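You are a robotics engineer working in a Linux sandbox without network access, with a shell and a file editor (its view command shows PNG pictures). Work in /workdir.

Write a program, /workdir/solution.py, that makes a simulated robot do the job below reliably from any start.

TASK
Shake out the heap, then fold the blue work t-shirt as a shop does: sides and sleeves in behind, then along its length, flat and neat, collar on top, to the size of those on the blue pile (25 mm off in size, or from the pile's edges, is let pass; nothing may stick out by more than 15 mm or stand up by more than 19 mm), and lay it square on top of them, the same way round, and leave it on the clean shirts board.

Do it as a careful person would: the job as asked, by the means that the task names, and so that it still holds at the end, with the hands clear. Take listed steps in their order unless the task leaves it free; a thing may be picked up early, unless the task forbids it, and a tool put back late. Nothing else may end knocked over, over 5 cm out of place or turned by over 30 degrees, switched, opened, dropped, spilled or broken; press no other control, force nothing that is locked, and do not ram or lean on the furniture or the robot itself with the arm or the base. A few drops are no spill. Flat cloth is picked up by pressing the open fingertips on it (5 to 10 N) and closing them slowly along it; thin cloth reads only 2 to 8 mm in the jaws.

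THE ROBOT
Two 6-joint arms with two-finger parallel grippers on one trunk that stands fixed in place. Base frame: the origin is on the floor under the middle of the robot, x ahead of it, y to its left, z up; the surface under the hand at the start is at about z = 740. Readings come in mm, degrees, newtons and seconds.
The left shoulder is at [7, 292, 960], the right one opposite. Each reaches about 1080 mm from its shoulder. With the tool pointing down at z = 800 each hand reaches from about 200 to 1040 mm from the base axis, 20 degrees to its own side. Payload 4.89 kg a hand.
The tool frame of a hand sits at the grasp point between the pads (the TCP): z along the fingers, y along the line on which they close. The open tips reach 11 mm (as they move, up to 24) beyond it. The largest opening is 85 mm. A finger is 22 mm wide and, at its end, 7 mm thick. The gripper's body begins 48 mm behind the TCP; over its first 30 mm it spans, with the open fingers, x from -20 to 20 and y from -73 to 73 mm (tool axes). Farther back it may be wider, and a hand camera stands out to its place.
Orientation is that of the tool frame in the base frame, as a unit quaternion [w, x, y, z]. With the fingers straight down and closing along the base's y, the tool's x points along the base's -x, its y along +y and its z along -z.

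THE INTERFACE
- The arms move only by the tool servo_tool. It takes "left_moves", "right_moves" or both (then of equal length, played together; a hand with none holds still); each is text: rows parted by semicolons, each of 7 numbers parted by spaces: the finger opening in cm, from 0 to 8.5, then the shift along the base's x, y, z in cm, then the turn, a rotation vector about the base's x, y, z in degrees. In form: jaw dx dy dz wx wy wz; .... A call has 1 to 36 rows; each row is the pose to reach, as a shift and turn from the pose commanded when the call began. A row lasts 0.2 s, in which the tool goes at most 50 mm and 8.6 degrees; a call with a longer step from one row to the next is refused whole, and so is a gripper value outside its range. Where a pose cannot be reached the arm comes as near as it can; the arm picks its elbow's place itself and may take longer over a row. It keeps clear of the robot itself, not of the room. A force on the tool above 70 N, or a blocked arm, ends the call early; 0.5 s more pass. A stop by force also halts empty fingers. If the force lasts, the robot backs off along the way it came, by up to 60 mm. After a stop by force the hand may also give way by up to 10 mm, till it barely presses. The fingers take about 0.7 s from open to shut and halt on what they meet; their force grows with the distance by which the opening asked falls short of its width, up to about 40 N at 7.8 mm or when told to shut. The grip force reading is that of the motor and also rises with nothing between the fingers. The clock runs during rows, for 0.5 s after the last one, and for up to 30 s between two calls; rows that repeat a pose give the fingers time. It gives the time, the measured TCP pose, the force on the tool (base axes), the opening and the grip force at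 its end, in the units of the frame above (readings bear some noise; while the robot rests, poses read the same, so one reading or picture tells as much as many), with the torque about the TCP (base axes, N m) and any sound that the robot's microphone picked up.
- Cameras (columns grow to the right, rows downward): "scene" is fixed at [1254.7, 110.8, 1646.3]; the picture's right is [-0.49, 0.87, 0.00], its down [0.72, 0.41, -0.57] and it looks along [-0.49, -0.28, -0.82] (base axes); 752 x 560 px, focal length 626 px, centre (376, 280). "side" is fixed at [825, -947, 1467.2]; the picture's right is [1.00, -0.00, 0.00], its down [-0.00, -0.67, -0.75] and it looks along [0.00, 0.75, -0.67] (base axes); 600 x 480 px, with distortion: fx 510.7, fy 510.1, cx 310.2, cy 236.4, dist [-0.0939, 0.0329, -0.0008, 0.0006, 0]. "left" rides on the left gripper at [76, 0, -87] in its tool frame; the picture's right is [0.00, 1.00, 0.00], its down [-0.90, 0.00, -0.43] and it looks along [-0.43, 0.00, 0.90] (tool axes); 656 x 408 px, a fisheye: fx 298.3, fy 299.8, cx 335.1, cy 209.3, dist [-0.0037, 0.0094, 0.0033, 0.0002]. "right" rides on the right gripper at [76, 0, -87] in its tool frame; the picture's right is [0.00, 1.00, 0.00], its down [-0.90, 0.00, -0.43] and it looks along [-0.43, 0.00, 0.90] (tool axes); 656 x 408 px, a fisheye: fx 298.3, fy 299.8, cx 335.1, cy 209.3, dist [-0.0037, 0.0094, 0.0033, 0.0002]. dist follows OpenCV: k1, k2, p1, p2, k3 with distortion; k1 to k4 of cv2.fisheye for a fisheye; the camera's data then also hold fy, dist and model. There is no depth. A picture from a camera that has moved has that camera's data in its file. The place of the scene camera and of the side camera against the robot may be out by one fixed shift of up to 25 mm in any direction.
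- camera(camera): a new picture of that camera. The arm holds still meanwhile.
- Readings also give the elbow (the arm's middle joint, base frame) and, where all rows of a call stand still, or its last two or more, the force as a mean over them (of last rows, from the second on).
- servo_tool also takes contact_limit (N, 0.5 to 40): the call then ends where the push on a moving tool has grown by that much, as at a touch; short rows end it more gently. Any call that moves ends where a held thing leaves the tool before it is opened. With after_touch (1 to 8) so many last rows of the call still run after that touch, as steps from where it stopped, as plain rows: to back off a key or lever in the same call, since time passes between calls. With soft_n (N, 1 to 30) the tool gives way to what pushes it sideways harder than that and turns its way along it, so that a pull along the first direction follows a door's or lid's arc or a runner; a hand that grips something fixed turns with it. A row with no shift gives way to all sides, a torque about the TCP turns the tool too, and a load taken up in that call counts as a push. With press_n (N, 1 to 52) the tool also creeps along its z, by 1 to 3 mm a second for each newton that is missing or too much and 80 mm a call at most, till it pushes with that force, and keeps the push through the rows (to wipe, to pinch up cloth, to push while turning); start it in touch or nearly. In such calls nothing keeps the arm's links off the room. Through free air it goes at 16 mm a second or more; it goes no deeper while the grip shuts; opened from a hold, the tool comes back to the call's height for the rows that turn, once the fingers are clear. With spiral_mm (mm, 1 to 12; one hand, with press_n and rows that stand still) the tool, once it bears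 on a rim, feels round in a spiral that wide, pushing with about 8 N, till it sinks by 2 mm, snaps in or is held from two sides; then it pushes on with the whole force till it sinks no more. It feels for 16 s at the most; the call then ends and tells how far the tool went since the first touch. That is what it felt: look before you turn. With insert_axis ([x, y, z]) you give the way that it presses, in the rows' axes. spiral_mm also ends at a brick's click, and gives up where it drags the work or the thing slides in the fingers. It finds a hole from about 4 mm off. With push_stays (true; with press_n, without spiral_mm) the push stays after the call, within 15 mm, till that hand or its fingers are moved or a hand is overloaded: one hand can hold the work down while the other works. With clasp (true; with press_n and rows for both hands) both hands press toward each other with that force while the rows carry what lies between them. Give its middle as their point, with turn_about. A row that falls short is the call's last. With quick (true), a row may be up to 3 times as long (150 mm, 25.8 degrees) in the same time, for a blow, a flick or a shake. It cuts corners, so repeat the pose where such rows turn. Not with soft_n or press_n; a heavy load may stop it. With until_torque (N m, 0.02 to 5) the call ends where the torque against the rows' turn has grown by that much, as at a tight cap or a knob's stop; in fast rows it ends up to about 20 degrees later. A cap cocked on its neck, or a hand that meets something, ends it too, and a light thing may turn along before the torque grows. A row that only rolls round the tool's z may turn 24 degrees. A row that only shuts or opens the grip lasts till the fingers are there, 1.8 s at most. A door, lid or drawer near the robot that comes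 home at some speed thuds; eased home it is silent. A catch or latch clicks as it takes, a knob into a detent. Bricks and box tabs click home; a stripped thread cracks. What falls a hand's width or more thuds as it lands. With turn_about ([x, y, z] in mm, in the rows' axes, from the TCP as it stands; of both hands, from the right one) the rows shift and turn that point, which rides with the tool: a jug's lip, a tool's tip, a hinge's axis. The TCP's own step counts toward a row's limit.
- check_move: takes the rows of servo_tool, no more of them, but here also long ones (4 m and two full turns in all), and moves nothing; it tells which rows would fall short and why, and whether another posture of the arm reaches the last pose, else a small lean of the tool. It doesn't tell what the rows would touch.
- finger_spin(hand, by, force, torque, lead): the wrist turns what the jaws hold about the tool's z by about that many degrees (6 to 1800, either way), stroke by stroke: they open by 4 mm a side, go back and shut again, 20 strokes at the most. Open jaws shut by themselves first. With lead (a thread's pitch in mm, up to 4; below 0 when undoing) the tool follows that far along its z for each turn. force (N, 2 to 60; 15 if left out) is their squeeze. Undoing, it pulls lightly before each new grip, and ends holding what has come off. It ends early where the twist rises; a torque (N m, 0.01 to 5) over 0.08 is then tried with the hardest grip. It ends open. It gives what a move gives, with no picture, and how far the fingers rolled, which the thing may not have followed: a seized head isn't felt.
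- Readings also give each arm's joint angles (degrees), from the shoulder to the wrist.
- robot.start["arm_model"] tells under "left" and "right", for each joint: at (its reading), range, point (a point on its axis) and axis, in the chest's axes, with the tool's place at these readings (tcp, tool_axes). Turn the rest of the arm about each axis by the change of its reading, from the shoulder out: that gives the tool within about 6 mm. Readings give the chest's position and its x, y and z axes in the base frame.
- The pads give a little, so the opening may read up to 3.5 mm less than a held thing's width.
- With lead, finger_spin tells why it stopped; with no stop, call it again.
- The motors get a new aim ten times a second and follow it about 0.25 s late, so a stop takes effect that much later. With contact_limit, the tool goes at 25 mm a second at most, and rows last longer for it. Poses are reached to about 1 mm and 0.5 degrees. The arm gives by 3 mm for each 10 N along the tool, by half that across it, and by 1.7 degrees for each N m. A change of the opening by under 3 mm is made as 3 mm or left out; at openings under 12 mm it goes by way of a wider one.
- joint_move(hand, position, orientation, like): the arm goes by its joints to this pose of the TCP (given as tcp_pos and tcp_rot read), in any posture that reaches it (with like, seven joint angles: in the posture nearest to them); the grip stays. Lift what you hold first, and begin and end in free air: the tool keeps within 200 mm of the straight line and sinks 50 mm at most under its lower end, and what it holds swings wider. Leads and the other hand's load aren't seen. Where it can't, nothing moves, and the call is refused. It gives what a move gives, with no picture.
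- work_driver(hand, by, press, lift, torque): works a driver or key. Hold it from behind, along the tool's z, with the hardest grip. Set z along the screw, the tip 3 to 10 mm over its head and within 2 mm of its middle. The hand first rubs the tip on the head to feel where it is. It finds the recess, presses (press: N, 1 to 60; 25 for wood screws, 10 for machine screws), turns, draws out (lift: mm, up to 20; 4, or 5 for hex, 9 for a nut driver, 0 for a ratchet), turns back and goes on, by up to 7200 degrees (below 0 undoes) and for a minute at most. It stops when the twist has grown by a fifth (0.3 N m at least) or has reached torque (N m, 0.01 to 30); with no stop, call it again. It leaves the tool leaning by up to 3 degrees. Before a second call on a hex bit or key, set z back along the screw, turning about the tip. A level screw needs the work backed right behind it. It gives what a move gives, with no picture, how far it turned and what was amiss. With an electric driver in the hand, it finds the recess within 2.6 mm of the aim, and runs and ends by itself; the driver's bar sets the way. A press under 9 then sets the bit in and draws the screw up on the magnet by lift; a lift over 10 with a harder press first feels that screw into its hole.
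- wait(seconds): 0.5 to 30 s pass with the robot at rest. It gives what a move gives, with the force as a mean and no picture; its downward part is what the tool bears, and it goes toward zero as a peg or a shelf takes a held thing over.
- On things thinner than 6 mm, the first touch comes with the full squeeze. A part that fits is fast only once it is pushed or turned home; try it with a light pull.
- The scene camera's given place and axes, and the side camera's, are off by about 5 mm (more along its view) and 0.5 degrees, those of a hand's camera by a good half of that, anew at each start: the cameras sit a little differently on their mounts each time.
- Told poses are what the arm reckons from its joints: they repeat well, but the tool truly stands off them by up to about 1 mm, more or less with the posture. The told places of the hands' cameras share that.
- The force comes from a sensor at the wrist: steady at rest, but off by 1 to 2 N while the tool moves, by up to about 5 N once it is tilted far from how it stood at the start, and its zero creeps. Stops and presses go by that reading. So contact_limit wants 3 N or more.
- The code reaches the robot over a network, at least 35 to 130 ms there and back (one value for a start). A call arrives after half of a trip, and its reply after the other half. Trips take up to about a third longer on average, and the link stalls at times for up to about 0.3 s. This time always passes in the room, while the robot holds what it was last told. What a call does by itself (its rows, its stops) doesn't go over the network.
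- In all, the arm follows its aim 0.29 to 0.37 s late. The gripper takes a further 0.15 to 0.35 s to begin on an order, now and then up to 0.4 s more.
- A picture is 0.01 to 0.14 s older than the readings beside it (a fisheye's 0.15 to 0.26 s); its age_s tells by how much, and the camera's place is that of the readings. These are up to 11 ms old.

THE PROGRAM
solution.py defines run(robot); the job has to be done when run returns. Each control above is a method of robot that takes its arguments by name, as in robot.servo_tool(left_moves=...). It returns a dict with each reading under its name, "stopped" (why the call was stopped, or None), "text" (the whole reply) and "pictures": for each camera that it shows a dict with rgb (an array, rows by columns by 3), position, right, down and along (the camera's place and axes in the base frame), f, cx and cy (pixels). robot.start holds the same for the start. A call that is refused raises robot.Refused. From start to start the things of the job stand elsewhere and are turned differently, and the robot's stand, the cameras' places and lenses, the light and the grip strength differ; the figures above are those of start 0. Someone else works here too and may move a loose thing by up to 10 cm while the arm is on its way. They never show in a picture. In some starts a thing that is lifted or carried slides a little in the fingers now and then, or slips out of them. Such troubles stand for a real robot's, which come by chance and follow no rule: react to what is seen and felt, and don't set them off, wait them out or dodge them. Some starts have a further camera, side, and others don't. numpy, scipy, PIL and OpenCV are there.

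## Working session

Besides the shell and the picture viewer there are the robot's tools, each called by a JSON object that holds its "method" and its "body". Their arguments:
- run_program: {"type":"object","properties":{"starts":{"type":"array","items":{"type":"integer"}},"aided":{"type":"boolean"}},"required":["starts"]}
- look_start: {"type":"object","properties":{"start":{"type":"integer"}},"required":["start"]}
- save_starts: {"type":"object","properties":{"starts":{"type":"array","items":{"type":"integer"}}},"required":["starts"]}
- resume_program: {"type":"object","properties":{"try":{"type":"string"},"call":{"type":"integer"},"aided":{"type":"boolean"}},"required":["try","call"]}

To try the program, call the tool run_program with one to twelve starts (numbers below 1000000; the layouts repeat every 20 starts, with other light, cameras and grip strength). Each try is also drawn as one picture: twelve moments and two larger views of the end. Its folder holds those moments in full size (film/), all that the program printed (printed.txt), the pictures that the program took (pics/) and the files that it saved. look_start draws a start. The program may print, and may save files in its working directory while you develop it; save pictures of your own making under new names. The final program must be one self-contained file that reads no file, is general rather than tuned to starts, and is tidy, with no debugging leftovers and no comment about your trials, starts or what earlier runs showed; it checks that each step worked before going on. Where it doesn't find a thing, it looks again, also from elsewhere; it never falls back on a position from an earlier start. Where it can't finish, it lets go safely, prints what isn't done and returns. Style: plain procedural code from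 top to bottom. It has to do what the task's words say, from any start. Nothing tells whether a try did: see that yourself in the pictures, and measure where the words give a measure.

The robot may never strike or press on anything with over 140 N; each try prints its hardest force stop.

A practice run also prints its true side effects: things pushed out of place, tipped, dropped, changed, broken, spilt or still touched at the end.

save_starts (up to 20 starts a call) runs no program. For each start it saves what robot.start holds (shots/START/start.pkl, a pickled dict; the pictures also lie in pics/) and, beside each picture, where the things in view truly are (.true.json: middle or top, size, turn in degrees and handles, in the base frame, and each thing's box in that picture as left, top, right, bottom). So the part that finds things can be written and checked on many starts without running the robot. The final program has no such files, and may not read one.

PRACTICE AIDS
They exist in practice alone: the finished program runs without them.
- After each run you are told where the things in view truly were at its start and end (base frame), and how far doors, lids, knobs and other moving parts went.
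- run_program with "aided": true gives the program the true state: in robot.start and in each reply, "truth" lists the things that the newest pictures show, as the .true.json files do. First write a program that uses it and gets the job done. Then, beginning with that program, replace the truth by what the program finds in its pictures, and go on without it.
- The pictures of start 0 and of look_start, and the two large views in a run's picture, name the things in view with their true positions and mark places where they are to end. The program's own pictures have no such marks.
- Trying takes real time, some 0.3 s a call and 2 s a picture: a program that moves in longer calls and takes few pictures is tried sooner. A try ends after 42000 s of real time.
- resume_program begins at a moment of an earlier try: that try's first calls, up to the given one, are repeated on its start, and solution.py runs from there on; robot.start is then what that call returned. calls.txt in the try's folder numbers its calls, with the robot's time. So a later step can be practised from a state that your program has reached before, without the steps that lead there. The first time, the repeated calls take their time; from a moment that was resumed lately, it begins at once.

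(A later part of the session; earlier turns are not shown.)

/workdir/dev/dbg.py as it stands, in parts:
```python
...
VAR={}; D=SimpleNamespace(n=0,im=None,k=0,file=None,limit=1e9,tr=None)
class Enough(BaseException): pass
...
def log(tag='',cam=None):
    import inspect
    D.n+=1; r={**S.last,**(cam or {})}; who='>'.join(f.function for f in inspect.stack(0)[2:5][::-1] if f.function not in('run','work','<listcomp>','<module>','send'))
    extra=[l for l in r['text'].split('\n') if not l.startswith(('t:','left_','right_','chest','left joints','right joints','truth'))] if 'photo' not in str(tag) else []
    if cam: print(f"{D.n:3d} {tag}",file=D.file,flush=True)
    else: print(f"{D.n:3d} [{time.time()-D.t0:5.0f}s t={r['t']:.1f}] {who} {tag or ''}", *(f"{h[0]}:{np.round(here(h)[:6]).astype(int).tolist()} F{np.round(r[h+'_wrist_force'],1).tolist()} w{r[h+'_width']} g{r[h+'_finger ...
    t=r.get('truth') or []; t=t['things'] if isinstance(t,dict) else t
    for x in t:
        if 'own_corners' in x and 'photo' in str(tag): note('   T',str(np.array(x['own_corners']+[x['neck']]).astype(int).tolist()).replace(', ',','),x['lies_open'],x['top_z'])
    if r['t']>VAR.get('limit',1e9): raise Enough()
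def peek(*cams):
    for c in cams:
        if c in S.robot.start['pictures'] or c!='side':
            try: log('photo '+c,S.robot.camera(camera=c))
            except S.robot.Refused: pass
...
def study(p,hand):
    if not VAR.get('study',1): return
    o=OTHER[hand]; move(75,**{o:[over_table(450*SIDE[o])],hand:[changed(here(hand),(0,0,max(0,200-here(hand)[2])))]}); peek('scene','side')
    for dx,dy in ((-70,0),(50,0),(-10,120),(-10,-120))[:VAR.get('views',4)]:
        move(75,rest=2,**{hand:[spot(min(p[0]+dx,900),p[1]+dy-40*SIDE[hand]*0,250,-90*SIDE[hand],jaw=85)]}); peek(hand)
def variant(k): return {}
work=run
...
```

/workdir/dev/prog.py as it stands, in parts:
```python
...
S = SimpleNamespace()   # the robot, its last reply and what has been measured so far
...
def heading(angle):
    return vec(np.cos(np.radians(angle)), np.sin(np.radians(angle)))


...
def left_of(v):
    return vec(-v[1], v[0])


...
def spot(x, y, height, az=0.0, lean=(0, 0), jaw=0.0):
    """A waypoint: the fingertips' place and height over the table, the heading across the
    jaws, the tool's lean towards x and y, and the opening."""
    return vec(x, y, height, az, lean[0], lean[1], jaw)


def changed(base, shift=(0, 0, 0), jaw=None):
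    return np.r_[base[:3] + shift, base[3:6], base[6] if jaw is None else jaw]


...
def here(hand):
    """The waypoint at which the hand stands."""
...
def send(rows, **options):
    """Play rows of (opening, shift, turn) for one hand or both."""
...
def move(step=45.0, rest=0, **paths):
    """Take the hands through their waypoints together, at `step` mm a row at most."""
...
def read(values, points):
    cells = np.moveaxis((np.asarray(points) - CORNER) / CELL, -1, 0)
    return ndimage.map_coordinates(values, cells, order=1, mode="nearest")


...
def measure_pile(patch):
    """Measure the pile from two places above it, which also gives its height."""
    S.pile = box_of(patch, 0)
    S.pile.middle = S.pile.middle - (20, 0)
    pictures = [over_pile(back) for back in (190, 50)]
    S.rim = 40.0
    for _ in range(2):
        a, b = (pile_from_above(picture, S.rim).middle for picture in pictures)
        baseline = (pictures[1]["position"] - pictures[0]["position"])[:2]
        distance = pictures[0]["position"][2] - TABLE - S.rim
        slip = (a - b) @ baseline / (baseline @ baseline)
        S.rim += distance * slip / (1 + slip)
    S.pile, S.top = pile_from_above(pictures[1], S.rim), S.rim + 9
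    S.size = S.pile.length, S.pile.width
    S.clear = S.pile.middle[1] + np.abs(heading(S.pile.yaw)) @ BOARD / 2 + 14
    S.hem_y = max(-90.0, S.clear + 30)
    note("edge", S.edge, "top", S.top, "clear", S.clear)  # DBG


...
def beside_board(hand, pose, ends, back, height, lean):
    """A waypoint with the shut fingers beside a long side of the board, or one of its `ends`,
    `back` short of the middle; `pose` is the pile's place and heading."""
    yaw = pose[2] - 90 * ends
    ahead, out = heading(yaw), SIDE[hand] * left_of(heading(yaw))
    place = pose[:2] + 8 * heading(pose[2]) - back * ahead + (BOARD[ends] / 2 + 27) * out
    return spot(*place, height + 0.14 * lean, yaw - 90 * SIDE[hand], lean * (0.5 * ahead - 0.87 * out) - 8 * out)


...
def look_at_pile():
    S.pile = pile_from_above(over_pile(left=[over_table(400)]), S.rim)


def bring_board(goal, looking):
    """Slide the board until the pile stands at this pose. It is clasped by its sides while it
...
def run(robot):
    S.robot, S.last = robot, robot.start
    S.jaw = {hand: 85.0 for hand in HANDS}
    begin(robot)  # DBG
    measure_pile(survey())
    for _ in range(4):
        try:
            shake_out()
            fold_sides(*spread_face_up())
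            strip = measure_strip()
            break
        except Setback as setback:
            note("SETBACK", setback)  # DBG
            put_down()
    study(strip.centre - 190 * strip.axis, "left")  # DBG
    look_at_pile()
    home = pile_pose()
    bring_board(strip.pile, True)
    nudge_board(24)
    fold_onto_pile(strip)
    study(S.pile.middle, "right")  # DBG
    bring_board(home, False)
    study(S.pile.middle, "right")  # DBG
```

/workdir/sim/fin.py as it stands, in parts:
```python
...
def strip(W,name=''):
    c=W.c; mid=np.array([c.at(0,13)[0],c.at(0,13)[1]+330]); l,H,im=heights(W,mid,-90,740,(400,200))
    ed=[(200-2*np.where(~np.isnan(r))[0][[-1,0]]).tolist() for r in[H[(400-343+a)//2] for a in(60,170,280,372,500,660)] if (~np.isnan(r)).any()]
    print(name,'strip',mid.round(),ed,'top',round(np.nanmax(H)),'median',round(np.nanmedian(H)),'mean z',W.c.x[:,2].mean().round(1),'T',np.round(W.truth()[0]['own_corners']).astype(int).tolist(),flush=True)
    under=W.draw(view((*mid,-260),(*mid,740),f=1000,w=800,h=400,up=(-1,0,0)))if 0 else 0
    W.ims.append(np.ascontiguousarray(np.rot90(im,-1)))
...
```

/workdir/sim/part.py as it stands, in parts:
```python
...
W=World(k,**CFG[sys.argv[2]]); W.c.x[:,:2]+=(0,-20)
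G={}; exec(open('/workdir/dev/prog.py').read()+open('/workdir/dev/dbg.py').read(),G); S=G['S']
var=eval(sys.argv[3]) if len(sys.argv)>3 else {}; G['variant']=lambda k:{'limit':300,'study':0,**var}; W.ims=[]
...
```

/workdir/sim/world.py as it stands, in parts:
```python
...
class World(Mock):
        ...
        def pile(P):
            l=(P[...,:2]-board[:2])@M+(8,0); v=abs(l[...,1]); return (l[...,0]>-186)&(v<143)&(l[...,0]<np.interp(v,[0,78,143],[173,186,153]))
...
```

```bash
cd /workdir/runs; for k in 200 201 209 216; do echo == $k; grep -E 'pile|shift \[|home|edge|Trace|Error|REFUSED|end ' 012_start$k/log.txt | grep -v '^ *[0-9]* \[' | cut -c1-150; done; sed -n '12,60p' 012_start200/log.txt | grep -v ' T ' | cut -c1-230
```

```text
== 200
      pile 40.0 [ 935.3 -378.4] 15.8 363 281
      pile 40.0 [ 937.3 -378.8] 16.5 367 283
      pile 28.364695552313048 [ 939.1 -377.2] 16.4 372 288
      pile 28.364695552313048 [ 938.4 -375.3] 15.9 375 289
      pile 32.31870600232626 [ 938.5 -375.8] 15.9 374 287
      edge 592.5 top 41.31870600232626 clear -163.98456538564298
      pile 32.31870600232626 [ 937.4 -376.8] 15.9 373 287
      shift [ 937. -377.   16.] [ 800. -236.   60.] 0 61 {'left': 18.5078125, 'right': 0.0}
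      pile 32.31870600232626 [ 802.4 -233.2] 59.9 373 291
      shift [ 802. -233.   60.] [ 696. -192.   83.] 1 50 {'left': 9.34375, 'right': 0.0}
      pile 32.31870600232626 [ 699. -193.] 83.0 374 291
      pile 32.31870600232626 [ 701.2 -169.4] 82.9 372 291
      shift [ 701. -169.   83.] [ 800. -236.   60.] 1 55 {'left': 6.6484375, 'right': 0.0}
      shift [ 800. -236.   60.] [ 937. -377.   16.] 0 61 {'left': 18.5078125, 'right': 0.0}
      pile 32.31870600232626 [ 943.9 -361.8] 21.6 372 287
      home [ 937. -377.   16.] [ 944. -362.   22.]
      end 13:48:46 cpu 1.2
== 201
      pile 40.0 [ 878.4 -365.4] -13.2 364 281
      pile 40.0 [ 879.9 -364.6] -13.3 366 280
      pile 34.289307122592845 [ 880.7 -362.7] -14.0 368 284
      pile 34.289307122592845 [ 879.9 -364. ] -13.1 371 284
      pile 37.22415541960498 [ 880.1 -364.9] -13.0 370 282
      edge 587.5 top 46.22415541960498 clear -160.93101221929916
      pile 37.22415541960498 [ 879.2 -365.5] -12.5 370 283
      shift [ 879. -366.  -12.] [ 808. -255.   49.] 0 98 {'left': 15.453125, 'right': 0.0}
      pile 37.22415541960498 [ 811.6 -253. ] 48.8 369 285
      shift [ 812. -253.   49.] [ 796. -236.   60.] 0 61 {'left': 0.0, 'right': 0.0}
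      pile 37.22415541960498 [ 798.3 -237.5] 59.4 368 285
      shift [ 798. -237.   59.] [ 702. -204.   86.] 1 71 {'left': 0.0, 'right': 0.0}
      pile 37.22415541960498 [ 705. -211.] 87.0 368 286
      pile 37.22415541960498 [ 706.5 -192.6] 86.9 366 287
      shift [ 706. -193.   87.] [ 796. -236.   60.] 1 78 {'left': 0.0, 'right': 0.0}
      shift [ 796. -236.   60.] [ 867. -346.   -2.] 0 61 {'left': 8.984375, 'right': 0.0}
      shift [ 867. -346.   -2.] [ 879. -366.  -12.] 0 150 {'left': 2.15625, 'right': 0.0}
      pile 37.22415541960498 [ 869.3 -366.1] -11.3 369 282
      home [ 879. -366.  -12.] [ 869. -366.  -11.]
      end 13:51:44 cpu 1.4
== 209
      pile 40.0 [ 905.1 -430.8] -9.5 366 282
      pile 40.0 [ 905.6 -432.6] -9.5 370 282
      pile 37.91853254116939 [ 904.9 -430.9] -9.1 366 284
      pile 37.91853254116939 [ 905.3 -432.1] -9.5 371 284
      pile 36.65476244566021 [ 906.2 -430.4] -10.3 373 284
      edge 587.5 top 45.65476244566021 clear -233.98295587302104
      pile 36.65476244566021 [ 904.8 -432.3] -9.5 372 284
      shift [ 905. -432.   -9.] [ 828. -295.   39.] 0 138 {'left': 19.765625, 'right': 0.0}
      pile 36.65476244566021 [ 831.4 -290.2] 38.7 371 286
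      shift [ 831. -290.   39.] [ 796. -236.   60.] 0 61 {'left': 0.0, 'right': 0.0}
      pile 36.65476244566021 [ 796.8 -233.5] 60.0 371 289
      shift [ 797. -234.   60.] [ 702. -204.   86.] 1 71 {'left': 0.0, 'right': 0.0}
      pile 36.65476244566021 [ 706.  -208.8] 87.0 368 288
      pile 36.65476244566021 [ 707.5 -186.9] 87.0 369 289
      shift [ 708. -187.   87.] [ 796. -236.   60.] 1 78 {'left': 0.0, 'right': 0.0}
      shift [ 796. -236.   60.] [ 888. -403.    1.] 0 61 {'left': 21.0234375, 'right': 0.0}
      shift [ 888. -403.    1.] [ 905. -432.   -9.] 0 150 {'left': 16.53125, 'right': 0.0}
      pile 36.65476244566021 [ 896.7 -419.1] -4.4 372 284
      home [ 905. -432.   -9.] [ 897. -419.   -4.]
      end 13:52:16 cpu 1.4
== 216
      pile 40.0 [ 857.2 -332.1] -9.1 366 285
      pile 40.0 [ 858.6 -332.1] -9.1 369 284
      pile 35.14064430535958 [ 858.4 -331.5] -9.0 369 288
      pile 35.14064430535958 [ 859.4 -330.9] -9.5 373 287
      pile 31.469994865445205 [ 859.2 -331.6] -8.7 377 289
      edge 587.5 top 40.4699948654452 clear -139.69463006367656
      pile 31.469994865445205 [ 857.5 -331.7] -9.0 376 289
      shift [ 857. -332.   -9.] [ 796. -236.   60.] 0 61 {'left': 10.78125, 'right': 0.0}
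      pile 31.469994865445205 [ 803.3 -233.9] 60.3 375 292
      shift [ 803. -234.   60.] [ 692. -192.   83.] 1 50 {'left': 8.984375, 'right': 0.0}
      pile 31.469994865445205 [ 692.  -193.9] 82.9 376 293
      pile 31.469994865445205 [ 694.9 -170.3] 83.0 374 293
      shift [ 695. -170.   83.] [ 796. -236.   60.] 1 54 {'left': 5.03125, 'right': 0.0}
      shift [ 796. -236.   60.] [ 857. -332.   -9.] 0 61 {'left': 10.78125, 'right': 0.0}
      pile 31.469994865445205 [ 853.  -329.7] -8.1 376 290
      home [ 857. -332.   -9.] [ 853. -330.   -8.]
      end 13:50:17 cpu 1.3
      pile 40.0 [ 937.3 -378.8] 16.5 367 283
      pile 28.364695552313048 [ 939.1 -377.2] 16.4 372 288
      pile 28.364695552313048 [ 938.4 -375.3] 15.9 375 289
      pile 32.31870600232626 [ 938.5 -375.8] 15.9 374 287
      edge 592.5 top 41.31870600232626 clear -163.98456538564298
  7 [   56s t=9.7] move {'quick': True} l:[800,70,45,-25,0,0] F[-0.1,-0.2,0.9] w85.2 g0 r:[900,-391,400,90,10,1] F[-0.8,-0.6,0.1] w85.2 g0
  8 [  333s t=13.2] work_jaws  l:[801,70,45,-25,0,0] F[0.1,0.0,1.1] w9.9 g22 r:[900,-391,400,90,10,1] F[-0.5,-0.7,-0.3] w85.2 g0
  9 [  524s t=16.0] move {'quick': True} l:[779,561,130,-25,0,0] F[-0.2,0.1,-0.6] w9.6 g22 r:[900,-391,401,90,10,1] F[-0.8,-0.1,0.3] w85.2 g0
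 10 [  640s t=18.3] let_go  l:[779,560,230,-25,0,0] F[0.0,-0.4,-0.6] w85.2 g0 r:[900,-390,401,90,10,1] F[-0.5,-0.5,0.0] w85.2 g0
 11 [  651s t=20.5] look_at_pile>over_pile>move {'quick': True} l:[612,399,440,0,20,0] F[-1.2,0.1,-0.6] w85.2 g0 r:[900,-366,400,90,10,1] F[-0.9,-0.7,-0.3] w85.2 g0
 12 photo right
      pile 32.31870600232626 [ 937.4 -376.8] 15.9 373 287
      shift [ 937. -377.   16.] [ 800. -236.   60.] 0 61 {'left': 18.5078125, 'right': 0.0}
 13 [  662s t=24.0] bring_board>shift_board>move {'quick': True} l:[837,-221,56,-74,15,-21] F[-1.1,0.0,-1.2] w0.0 g16 r:[934,-562,52,106,-2,8] F[0.0,0.0,-0.3] w0.0 g16
 14 [  669s t=26.8] bring_board>shift_board {'contact_limit': 8} l:[838,-221,6,-74,15,-21] F[-1.0,-0.1,-1.0] w0.0 g17 r:[935,-562,4,106,-2,8] F[0.2,0.0,-0.1] w0.0 g16
 15 [  681s t=29.6] bring_board>shift_board {'press_n': 13, 'clasp': True} l:[846,-242,9,-74,16,-20] F[-4.4,8.2,5.7] w0.0 g17 r:[928,-543,3,106,-2,7] F[4.9,-11.9,-2.2] w0.0 g16
 16 [  704s t=33.7] bring_board>shift_board {'turn_about': [8.974794273198881, 169.57847338520105, 0.0]} l:[645,-203,10,-30,26,-4] F[-6.5,5.4,9.2] w0.0 g17 r:[912,-361,4,150,-6,4] F[11.0,-7.2,-3.7] w0.0 g16
 17 [  709s t=35.7] bring_board>shift_board>move  l:[626,-192,175,-30,26,-4] F[-1.5,0.3,-1.1] w0.0 g18 r:[928,-368,174,150,-3,4] F[0.5,0.0,-0.1] w0.0 g17
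 18 [  715s t=38.6] look_at_pile>over_pile>move {'quick': True} l:[612,400,440,0,20,0] F[-1.4,-0.2,-1.0] w84.9 g0 r:[781,-226,400,90,0,0] F[0.3,-0.6,0.2] w85.2 g0
 19 photo right
      pile 32.31870600232626 [ 802.4 -233.2] 59.9 373 291
      shift [ 802. -233.   60.] [ 696. -192.   83.] 1 50 {'left': 9.34375, 'right': 0.0}
 20 [  721s t=41.5] bring_board>shift_board>move {'quick': True} l:[874,-10,55,-120,-4,-17] F[0.1,-0.2,-1.2] w0.0 g18 r:[651,-394,54,60,4,7] F[-0.2,-0.1,0.0] w0.0 g18
 21 [  727s t=44.2] bring_board>shift_board {'contact_limit': 8} l:[875,-9,3,-120,-4,-17] F[0.2,0.0,-0.3] w0.0 g18 r:[651,-393,3,60,4,7] F[0.1,0.0,0.7] w0.0 g18
 22 [  733s t=47.0] bring_board>shift_board {'press_n': 13, 'clasp': True} l:[867,-22,4,-120,-4,-16] F[5.8,10.6,-0.9] w0.0 g12 r:[660,-378,3,59,4,6] F[-6.1,-12.1,-0.2] w0.0 g12
 23 [  743s t=49.5] bring_board>shift_board {'turn_about': [143.3865065864834, 147.2870085137115, 0.0]} l:[676,26,4,-97,3,-16] F[4.5,13.1,0.2] w0.0 g12 r:[625,-383,3,83,1,7] F[-2.0,-14.2,0.0] w0.0 g12
 24 [  747s t=51.5] bring_board>shift_board>move  l:[677,43,174,-97,3,-17] F[-0.1,-0.2,-1.3] w0.0 g18 r:[621,-399,173,83,1,8] F[0.3,0.1,-0.3] w0.0 g18
 25 [  751s t=53.8] look_at_pile>over_pile>move {'quick': True} l:[612,400,439,0,20,0] F[-1.4,0.3,-0.7] w85.2 g0 r:[677,-182,400,90,0,0] F[0.2,-0.1,-0.2] w85.2 g0
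 26 photo right
      pile 32.31870600232626 [ 699. -193.] 83.0 374 291
 27 [  756s t=56.1] nudge_board>move {'quick': True} l:[612,400,439,0,20,0] F[-1.4,-0.1,-0.9] w85.2 g0 r:[673,-406,56,83,1,8] F[-0.1,-0.2,0.1] w0.0 g18
 28 [  760s t=58.0] nudge_board>move  l:[612,399,439,0,20,0] F[-1.1,0.2,-0.7] w85.2 g0 r:[677,-366,3,83,1,8] F[0.5,-3.7,0.4] w0.0 g17
 29 [  763s t=60.0] nudge_board>move  l:[612,399,439,0,20,0] F[-1.6,0.0,-0.9] w85.2 g0 r:[676,-377,173,83,1,8] F[-0.2,-0.2,0.0] w0.0 g18
 30 [  766s t=61.9] look_at_pile>over_pile>move {'quick': True} l:[612,400,440,0,20,0] F[-1.8,0.5,-0.6] w85.2 g0 r:[679,-183,399,90,0,0] F[0.2,-0.1,0.3] w85.2 g0
 31 photo right
      pile 32.31870600232626 [ 701.2 -169.4] 82.9 372 291
      shift [ 701. -169.   83.] [ 800. -236.   60.] 1 55 {'left': 6.6484375, 'right': 0.0}
 32 [  772s t=64.6] bring_board>shift_board>move {'quick': True} l:[676,65,54,-97,2,-14] F[0.3,0.3,-0.3] w0.0 g18 r:[621,-375,54,83,1,8] F[0.6,-0.2,0.2] w0.0 g18
 33 [  777s t=67.4] bring_board>shift_board {'contact_limit': 8} l:[676,66,4,-97,2,-14] F[-0.1,-0.4,-0.3] w0.0 g18 r:[620,-376,2,83,1,8] F[0.1,0.1,0.6] w0.0 g17
 34 [  787s t=70.2] bring_board>shift_board {'press_n': 13, 'clasp': True} l:[674,50,4,-97,2,-13] F[2.2,13.6,-0.5] w0.0 g12 r:[623,-358,2,83,1,7] F[-0.2,-12.8,-0.2] w0.0 g12
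 35 [  802s t=72.7] bring_board>shift_board {'turn_about': [78.86495646592277, 191.76914872421838, 0.0]} l:[859,-22,4,-120,-4,-13] F[4.3,9.9,-0.9] w0.0 g13 r:[653,-379,2,60,3,6] F[-6.8,-8.5,1.6] w0.0 g12
 36 [  809s t=74.7] bring_board>shift_board>move  l:[868,-7,174,-120,-1,-15] F[0.0,-0.4,-1.1] w0.0 g18 r:[644,-395,172,60,4,7] F[0.1,0.0,-0.1] w0.0 g18
      shift [ 800. -236.   60.] [ 937. -377.   16.] 0 61 {'left': 18.5078125, 'right': 0.0}
 37 [  815s t=77.1] bring_board>shift_board>move {'quick': True} l:[621,-195,56,-30,25,-4] F[-1.4,-0.2,-0.8] w0.0 g18 r:[927,-371,53,150,-7,4] F[0.3,0.4,0.2] w0.0 g18
 38 [  822s t=79.9] bring_board>shift_board {'contact_limit': 8} l:[620,-194,5,-30,25,-4] F[-1.6,0.1,-0.8] w0.0 g18 r:[927,-371,3,150,-7,4] F[0.6,0.2,0.3] w0.0 g17
```

View /workdir/runs/012_start201/film.png

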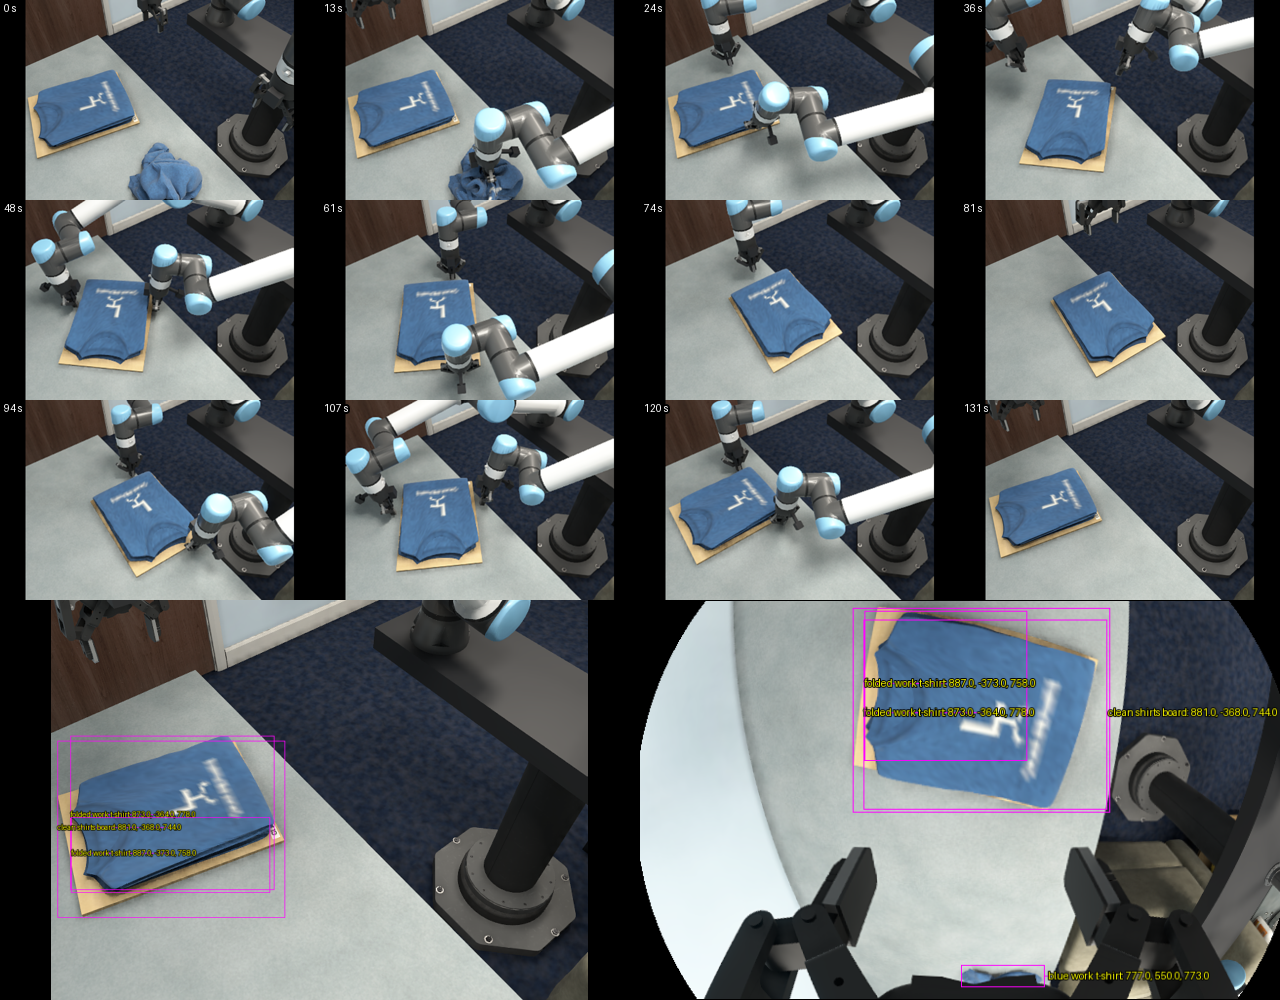

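```bash
cd /workdir; python3 - <<'E'
s=open('dev/prog.py').read()
def rep(a,b,n=1):
    global s
    assert s.count(a)==n,(s.count(a),a); s=s.replace(a,b)
rep("height + 0.14 * lean","height + 0.08 * lean")
rep("S.rim + 9","S.rim + 12")
rep('''    study(S.pile.middle, "right")  # DBG
    bring_board(home, False)
    study(S.pile.middle, "right")  # DBG
''','''    study(S.pile.middle, "right")  # DBG
    extra()  # DBG
    bring_board(home, False)
    look_at_pile()  # DBG
''')
rep('''    study(strip.centre - 190 * strip.axis, "left")  # DBG
''','''    VAR['real'] = 4.2 * 3600  # DBG
    study(strip.centre - 190 * strip.axis, "left")  # DBG
''')
open('dev/prog.py','w').write(s)
d=open('dev/dbg.py').read()
d=d.replace("    if r['t']>VAR.get('limit',1e9): raise Enough()","    if r['t']>VAR.get('limit',1e9) or time.time()-D.t0>VAR.get('real',1e9): raise Enough()")
d=d.replace("def variant(k)","""def extra():
    if not VAR.get('pat'): return
    a=heading(S.pile.yaw); o=left_of(a)
    for u,v in ((-130,118),(-130,-118),(0,-118),(0,118)):
        p=S.pile.middle+u*a+v*o
        move(70,right=[spot(*p,S.top+up,S.pile.yaw-90,jaw=60) for up in (75,35)])
        send({'right':[(60,0,0,-d,0,0,0) for d in (20,42)]},contact_limit=6); move(right=[changed(here('right'),60*Z)]); peek('right')
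    study(S.pile.middle,'right')
def variant(k)""")
open('dev/dbg.py','w').write(d)
E
cat > dev/x9.py <<'E'
def variant(k):
    return dict(real=2.9*3600,wide=70,**{
     220:dict(stages=1,pat=1), 222:dict(inset=8,steer=-5), 223:dict(inset=25,open=50,force=12,pat=1), 224:dict(h=75,taper=50,stages=1),
     230:dict(h=200,h3=.8,stages=1), 231:dict(taper=10,open=50), 232:dict(force=12,steer=0,pat=1),
     221:dict(), 225:dict(bite=16,inset=8,taper=50), 226:dict(bite=16,az=-55,h=75), 228:dict(az=40,inset=25), 229:dict(az=-55,open=26,inset=10)}[k])
E
TAG=p1 python3 sim/part.py 0 a "dict(stages=1,study=1,pat=1)" | grep -v clasp; tail -3 /tmp/w/p1_start0/log.txt | cut -c1-200; python3 sim/whole.py 0 0 1 "dict(limit=110)"; grep -v ' T ' /tmp/w/0_start0/log.txt | cut -c1-190 | tail -60
```

```text
strip top 763.0 [[677, 56, 741], [765, 41, 741], [705, 565, 741], [840, 568, 744]]
WARN call 46 of 12 rows {('right', 'arms1-4'): (20, 8)} {'left': [880.0, 328.0, 768.0], 'right': [645.0, 352.0, 769.0]}
WARN call 49 of 13 rows {('right', 'arms1-4'): (27, 0)} {'left': [844.0, 27.0, 874.0], 'right': [615.0, 53.0, 873.0]}
p1 {'stages': 1, 'study': 1, 'pat': 1} 58s along -187.0 194.0 across -133.0 166.0 [[160, -114], [152, -112], [154, -114], [154, -118], [150, -124]] top 46 median 12 mean z 797.6
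t 142 board [ 946. -379.   14.]
         T [[993,-316,791],[1008,-373,791],[952,-306,795],[986,-416,798],[1103,-307,788]] 0 834
      pile 47.26386841118663 [ 937.7 -371.2] 15.9 394 314
      end 14:26:40 cpu 59.0Traceback (most recent call last):
  File "/workdir/sim/whole.py", line 5, in <module>
    W=World(k,layers=NL); W.c.x[:]=np.load(f'/workdir/sim/heap{NL}_{hp}.npy')
                          ~~~~~^^^
ValueError: could not broadcast input array from shape (828,4) into shape (875,4)
grep: /tmp/w/0_start0/log.txt: No such file or directory
```

```bash
cd /workdir; ls; ls runs; wc -l dev/prog.py dev/dbg.py dev/x9.py; cat dev/mk.sh; cat dev/x9.py
```

```text
dev
pics
runs
shots
sim
solution.py
start0
v
002_start0
003_start1
003_start2
003_start3
003_start4
004_start2
004_start5
005_start8
006_start0
006_start1
006_start10
006_start11
006_start2
006_start3
006_start4
006_start5
006_start6
006_start7
006_start8
006_start9
007_start100
007_start103
007_start104
007_start109
007_start112
007_start113
007_start114
007_start115
007_start116
007_start117
007_start118
007_start119
008_start100
008_start109
008_start112
008_start114
009_start100
009_start109
009_start112
009_start114
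009_start120
009_start129
009_start132
009_start134
010_start109
010_start113
010_start132
011_start100
011_start103
011_start104
011_start109
011_start112
011_start113
011_start114
011_start115
011_start116
011_start117
011_start118
011_start119
012_start200
012_start201
012_start203
012_start207
012_start208
012_start209
012_start212
012_start213
012_start214
012_start215
012_start216
012_start218
  938 dev/prog.py
   57 dev/dbg.py
    5 dev/x9.py
 1000 total
#!/bin/sh
# mk.sh [extra.py]: development build of solution.py
cd /workdir; cat dev/prog.py dev/dbg.py $1 > solution.py
def variant(k):
    return dict(real=2.9*3600,wide=70,**{
     220:dict(stages=1,pat=1), 222:dict(inset=8,steer=-5), 223:dict(inset=25,open=50,force=12,pat=1), 224:dict(h=75,taper=50,stages=1),
     230:dict(h=200,h3=.8,stages=1), 231:dict(taper=10,open=50), 232:dict(force=12,steer=0,pat=1),
     221:dict(), 225:dict(bite=16,inset=8,taper=50), 226:dict(bite=16,az=-55,h=75), 228:dict(az=40,inset=25), 229:dict(az=-55,open=26,inset=10)}[k])
```

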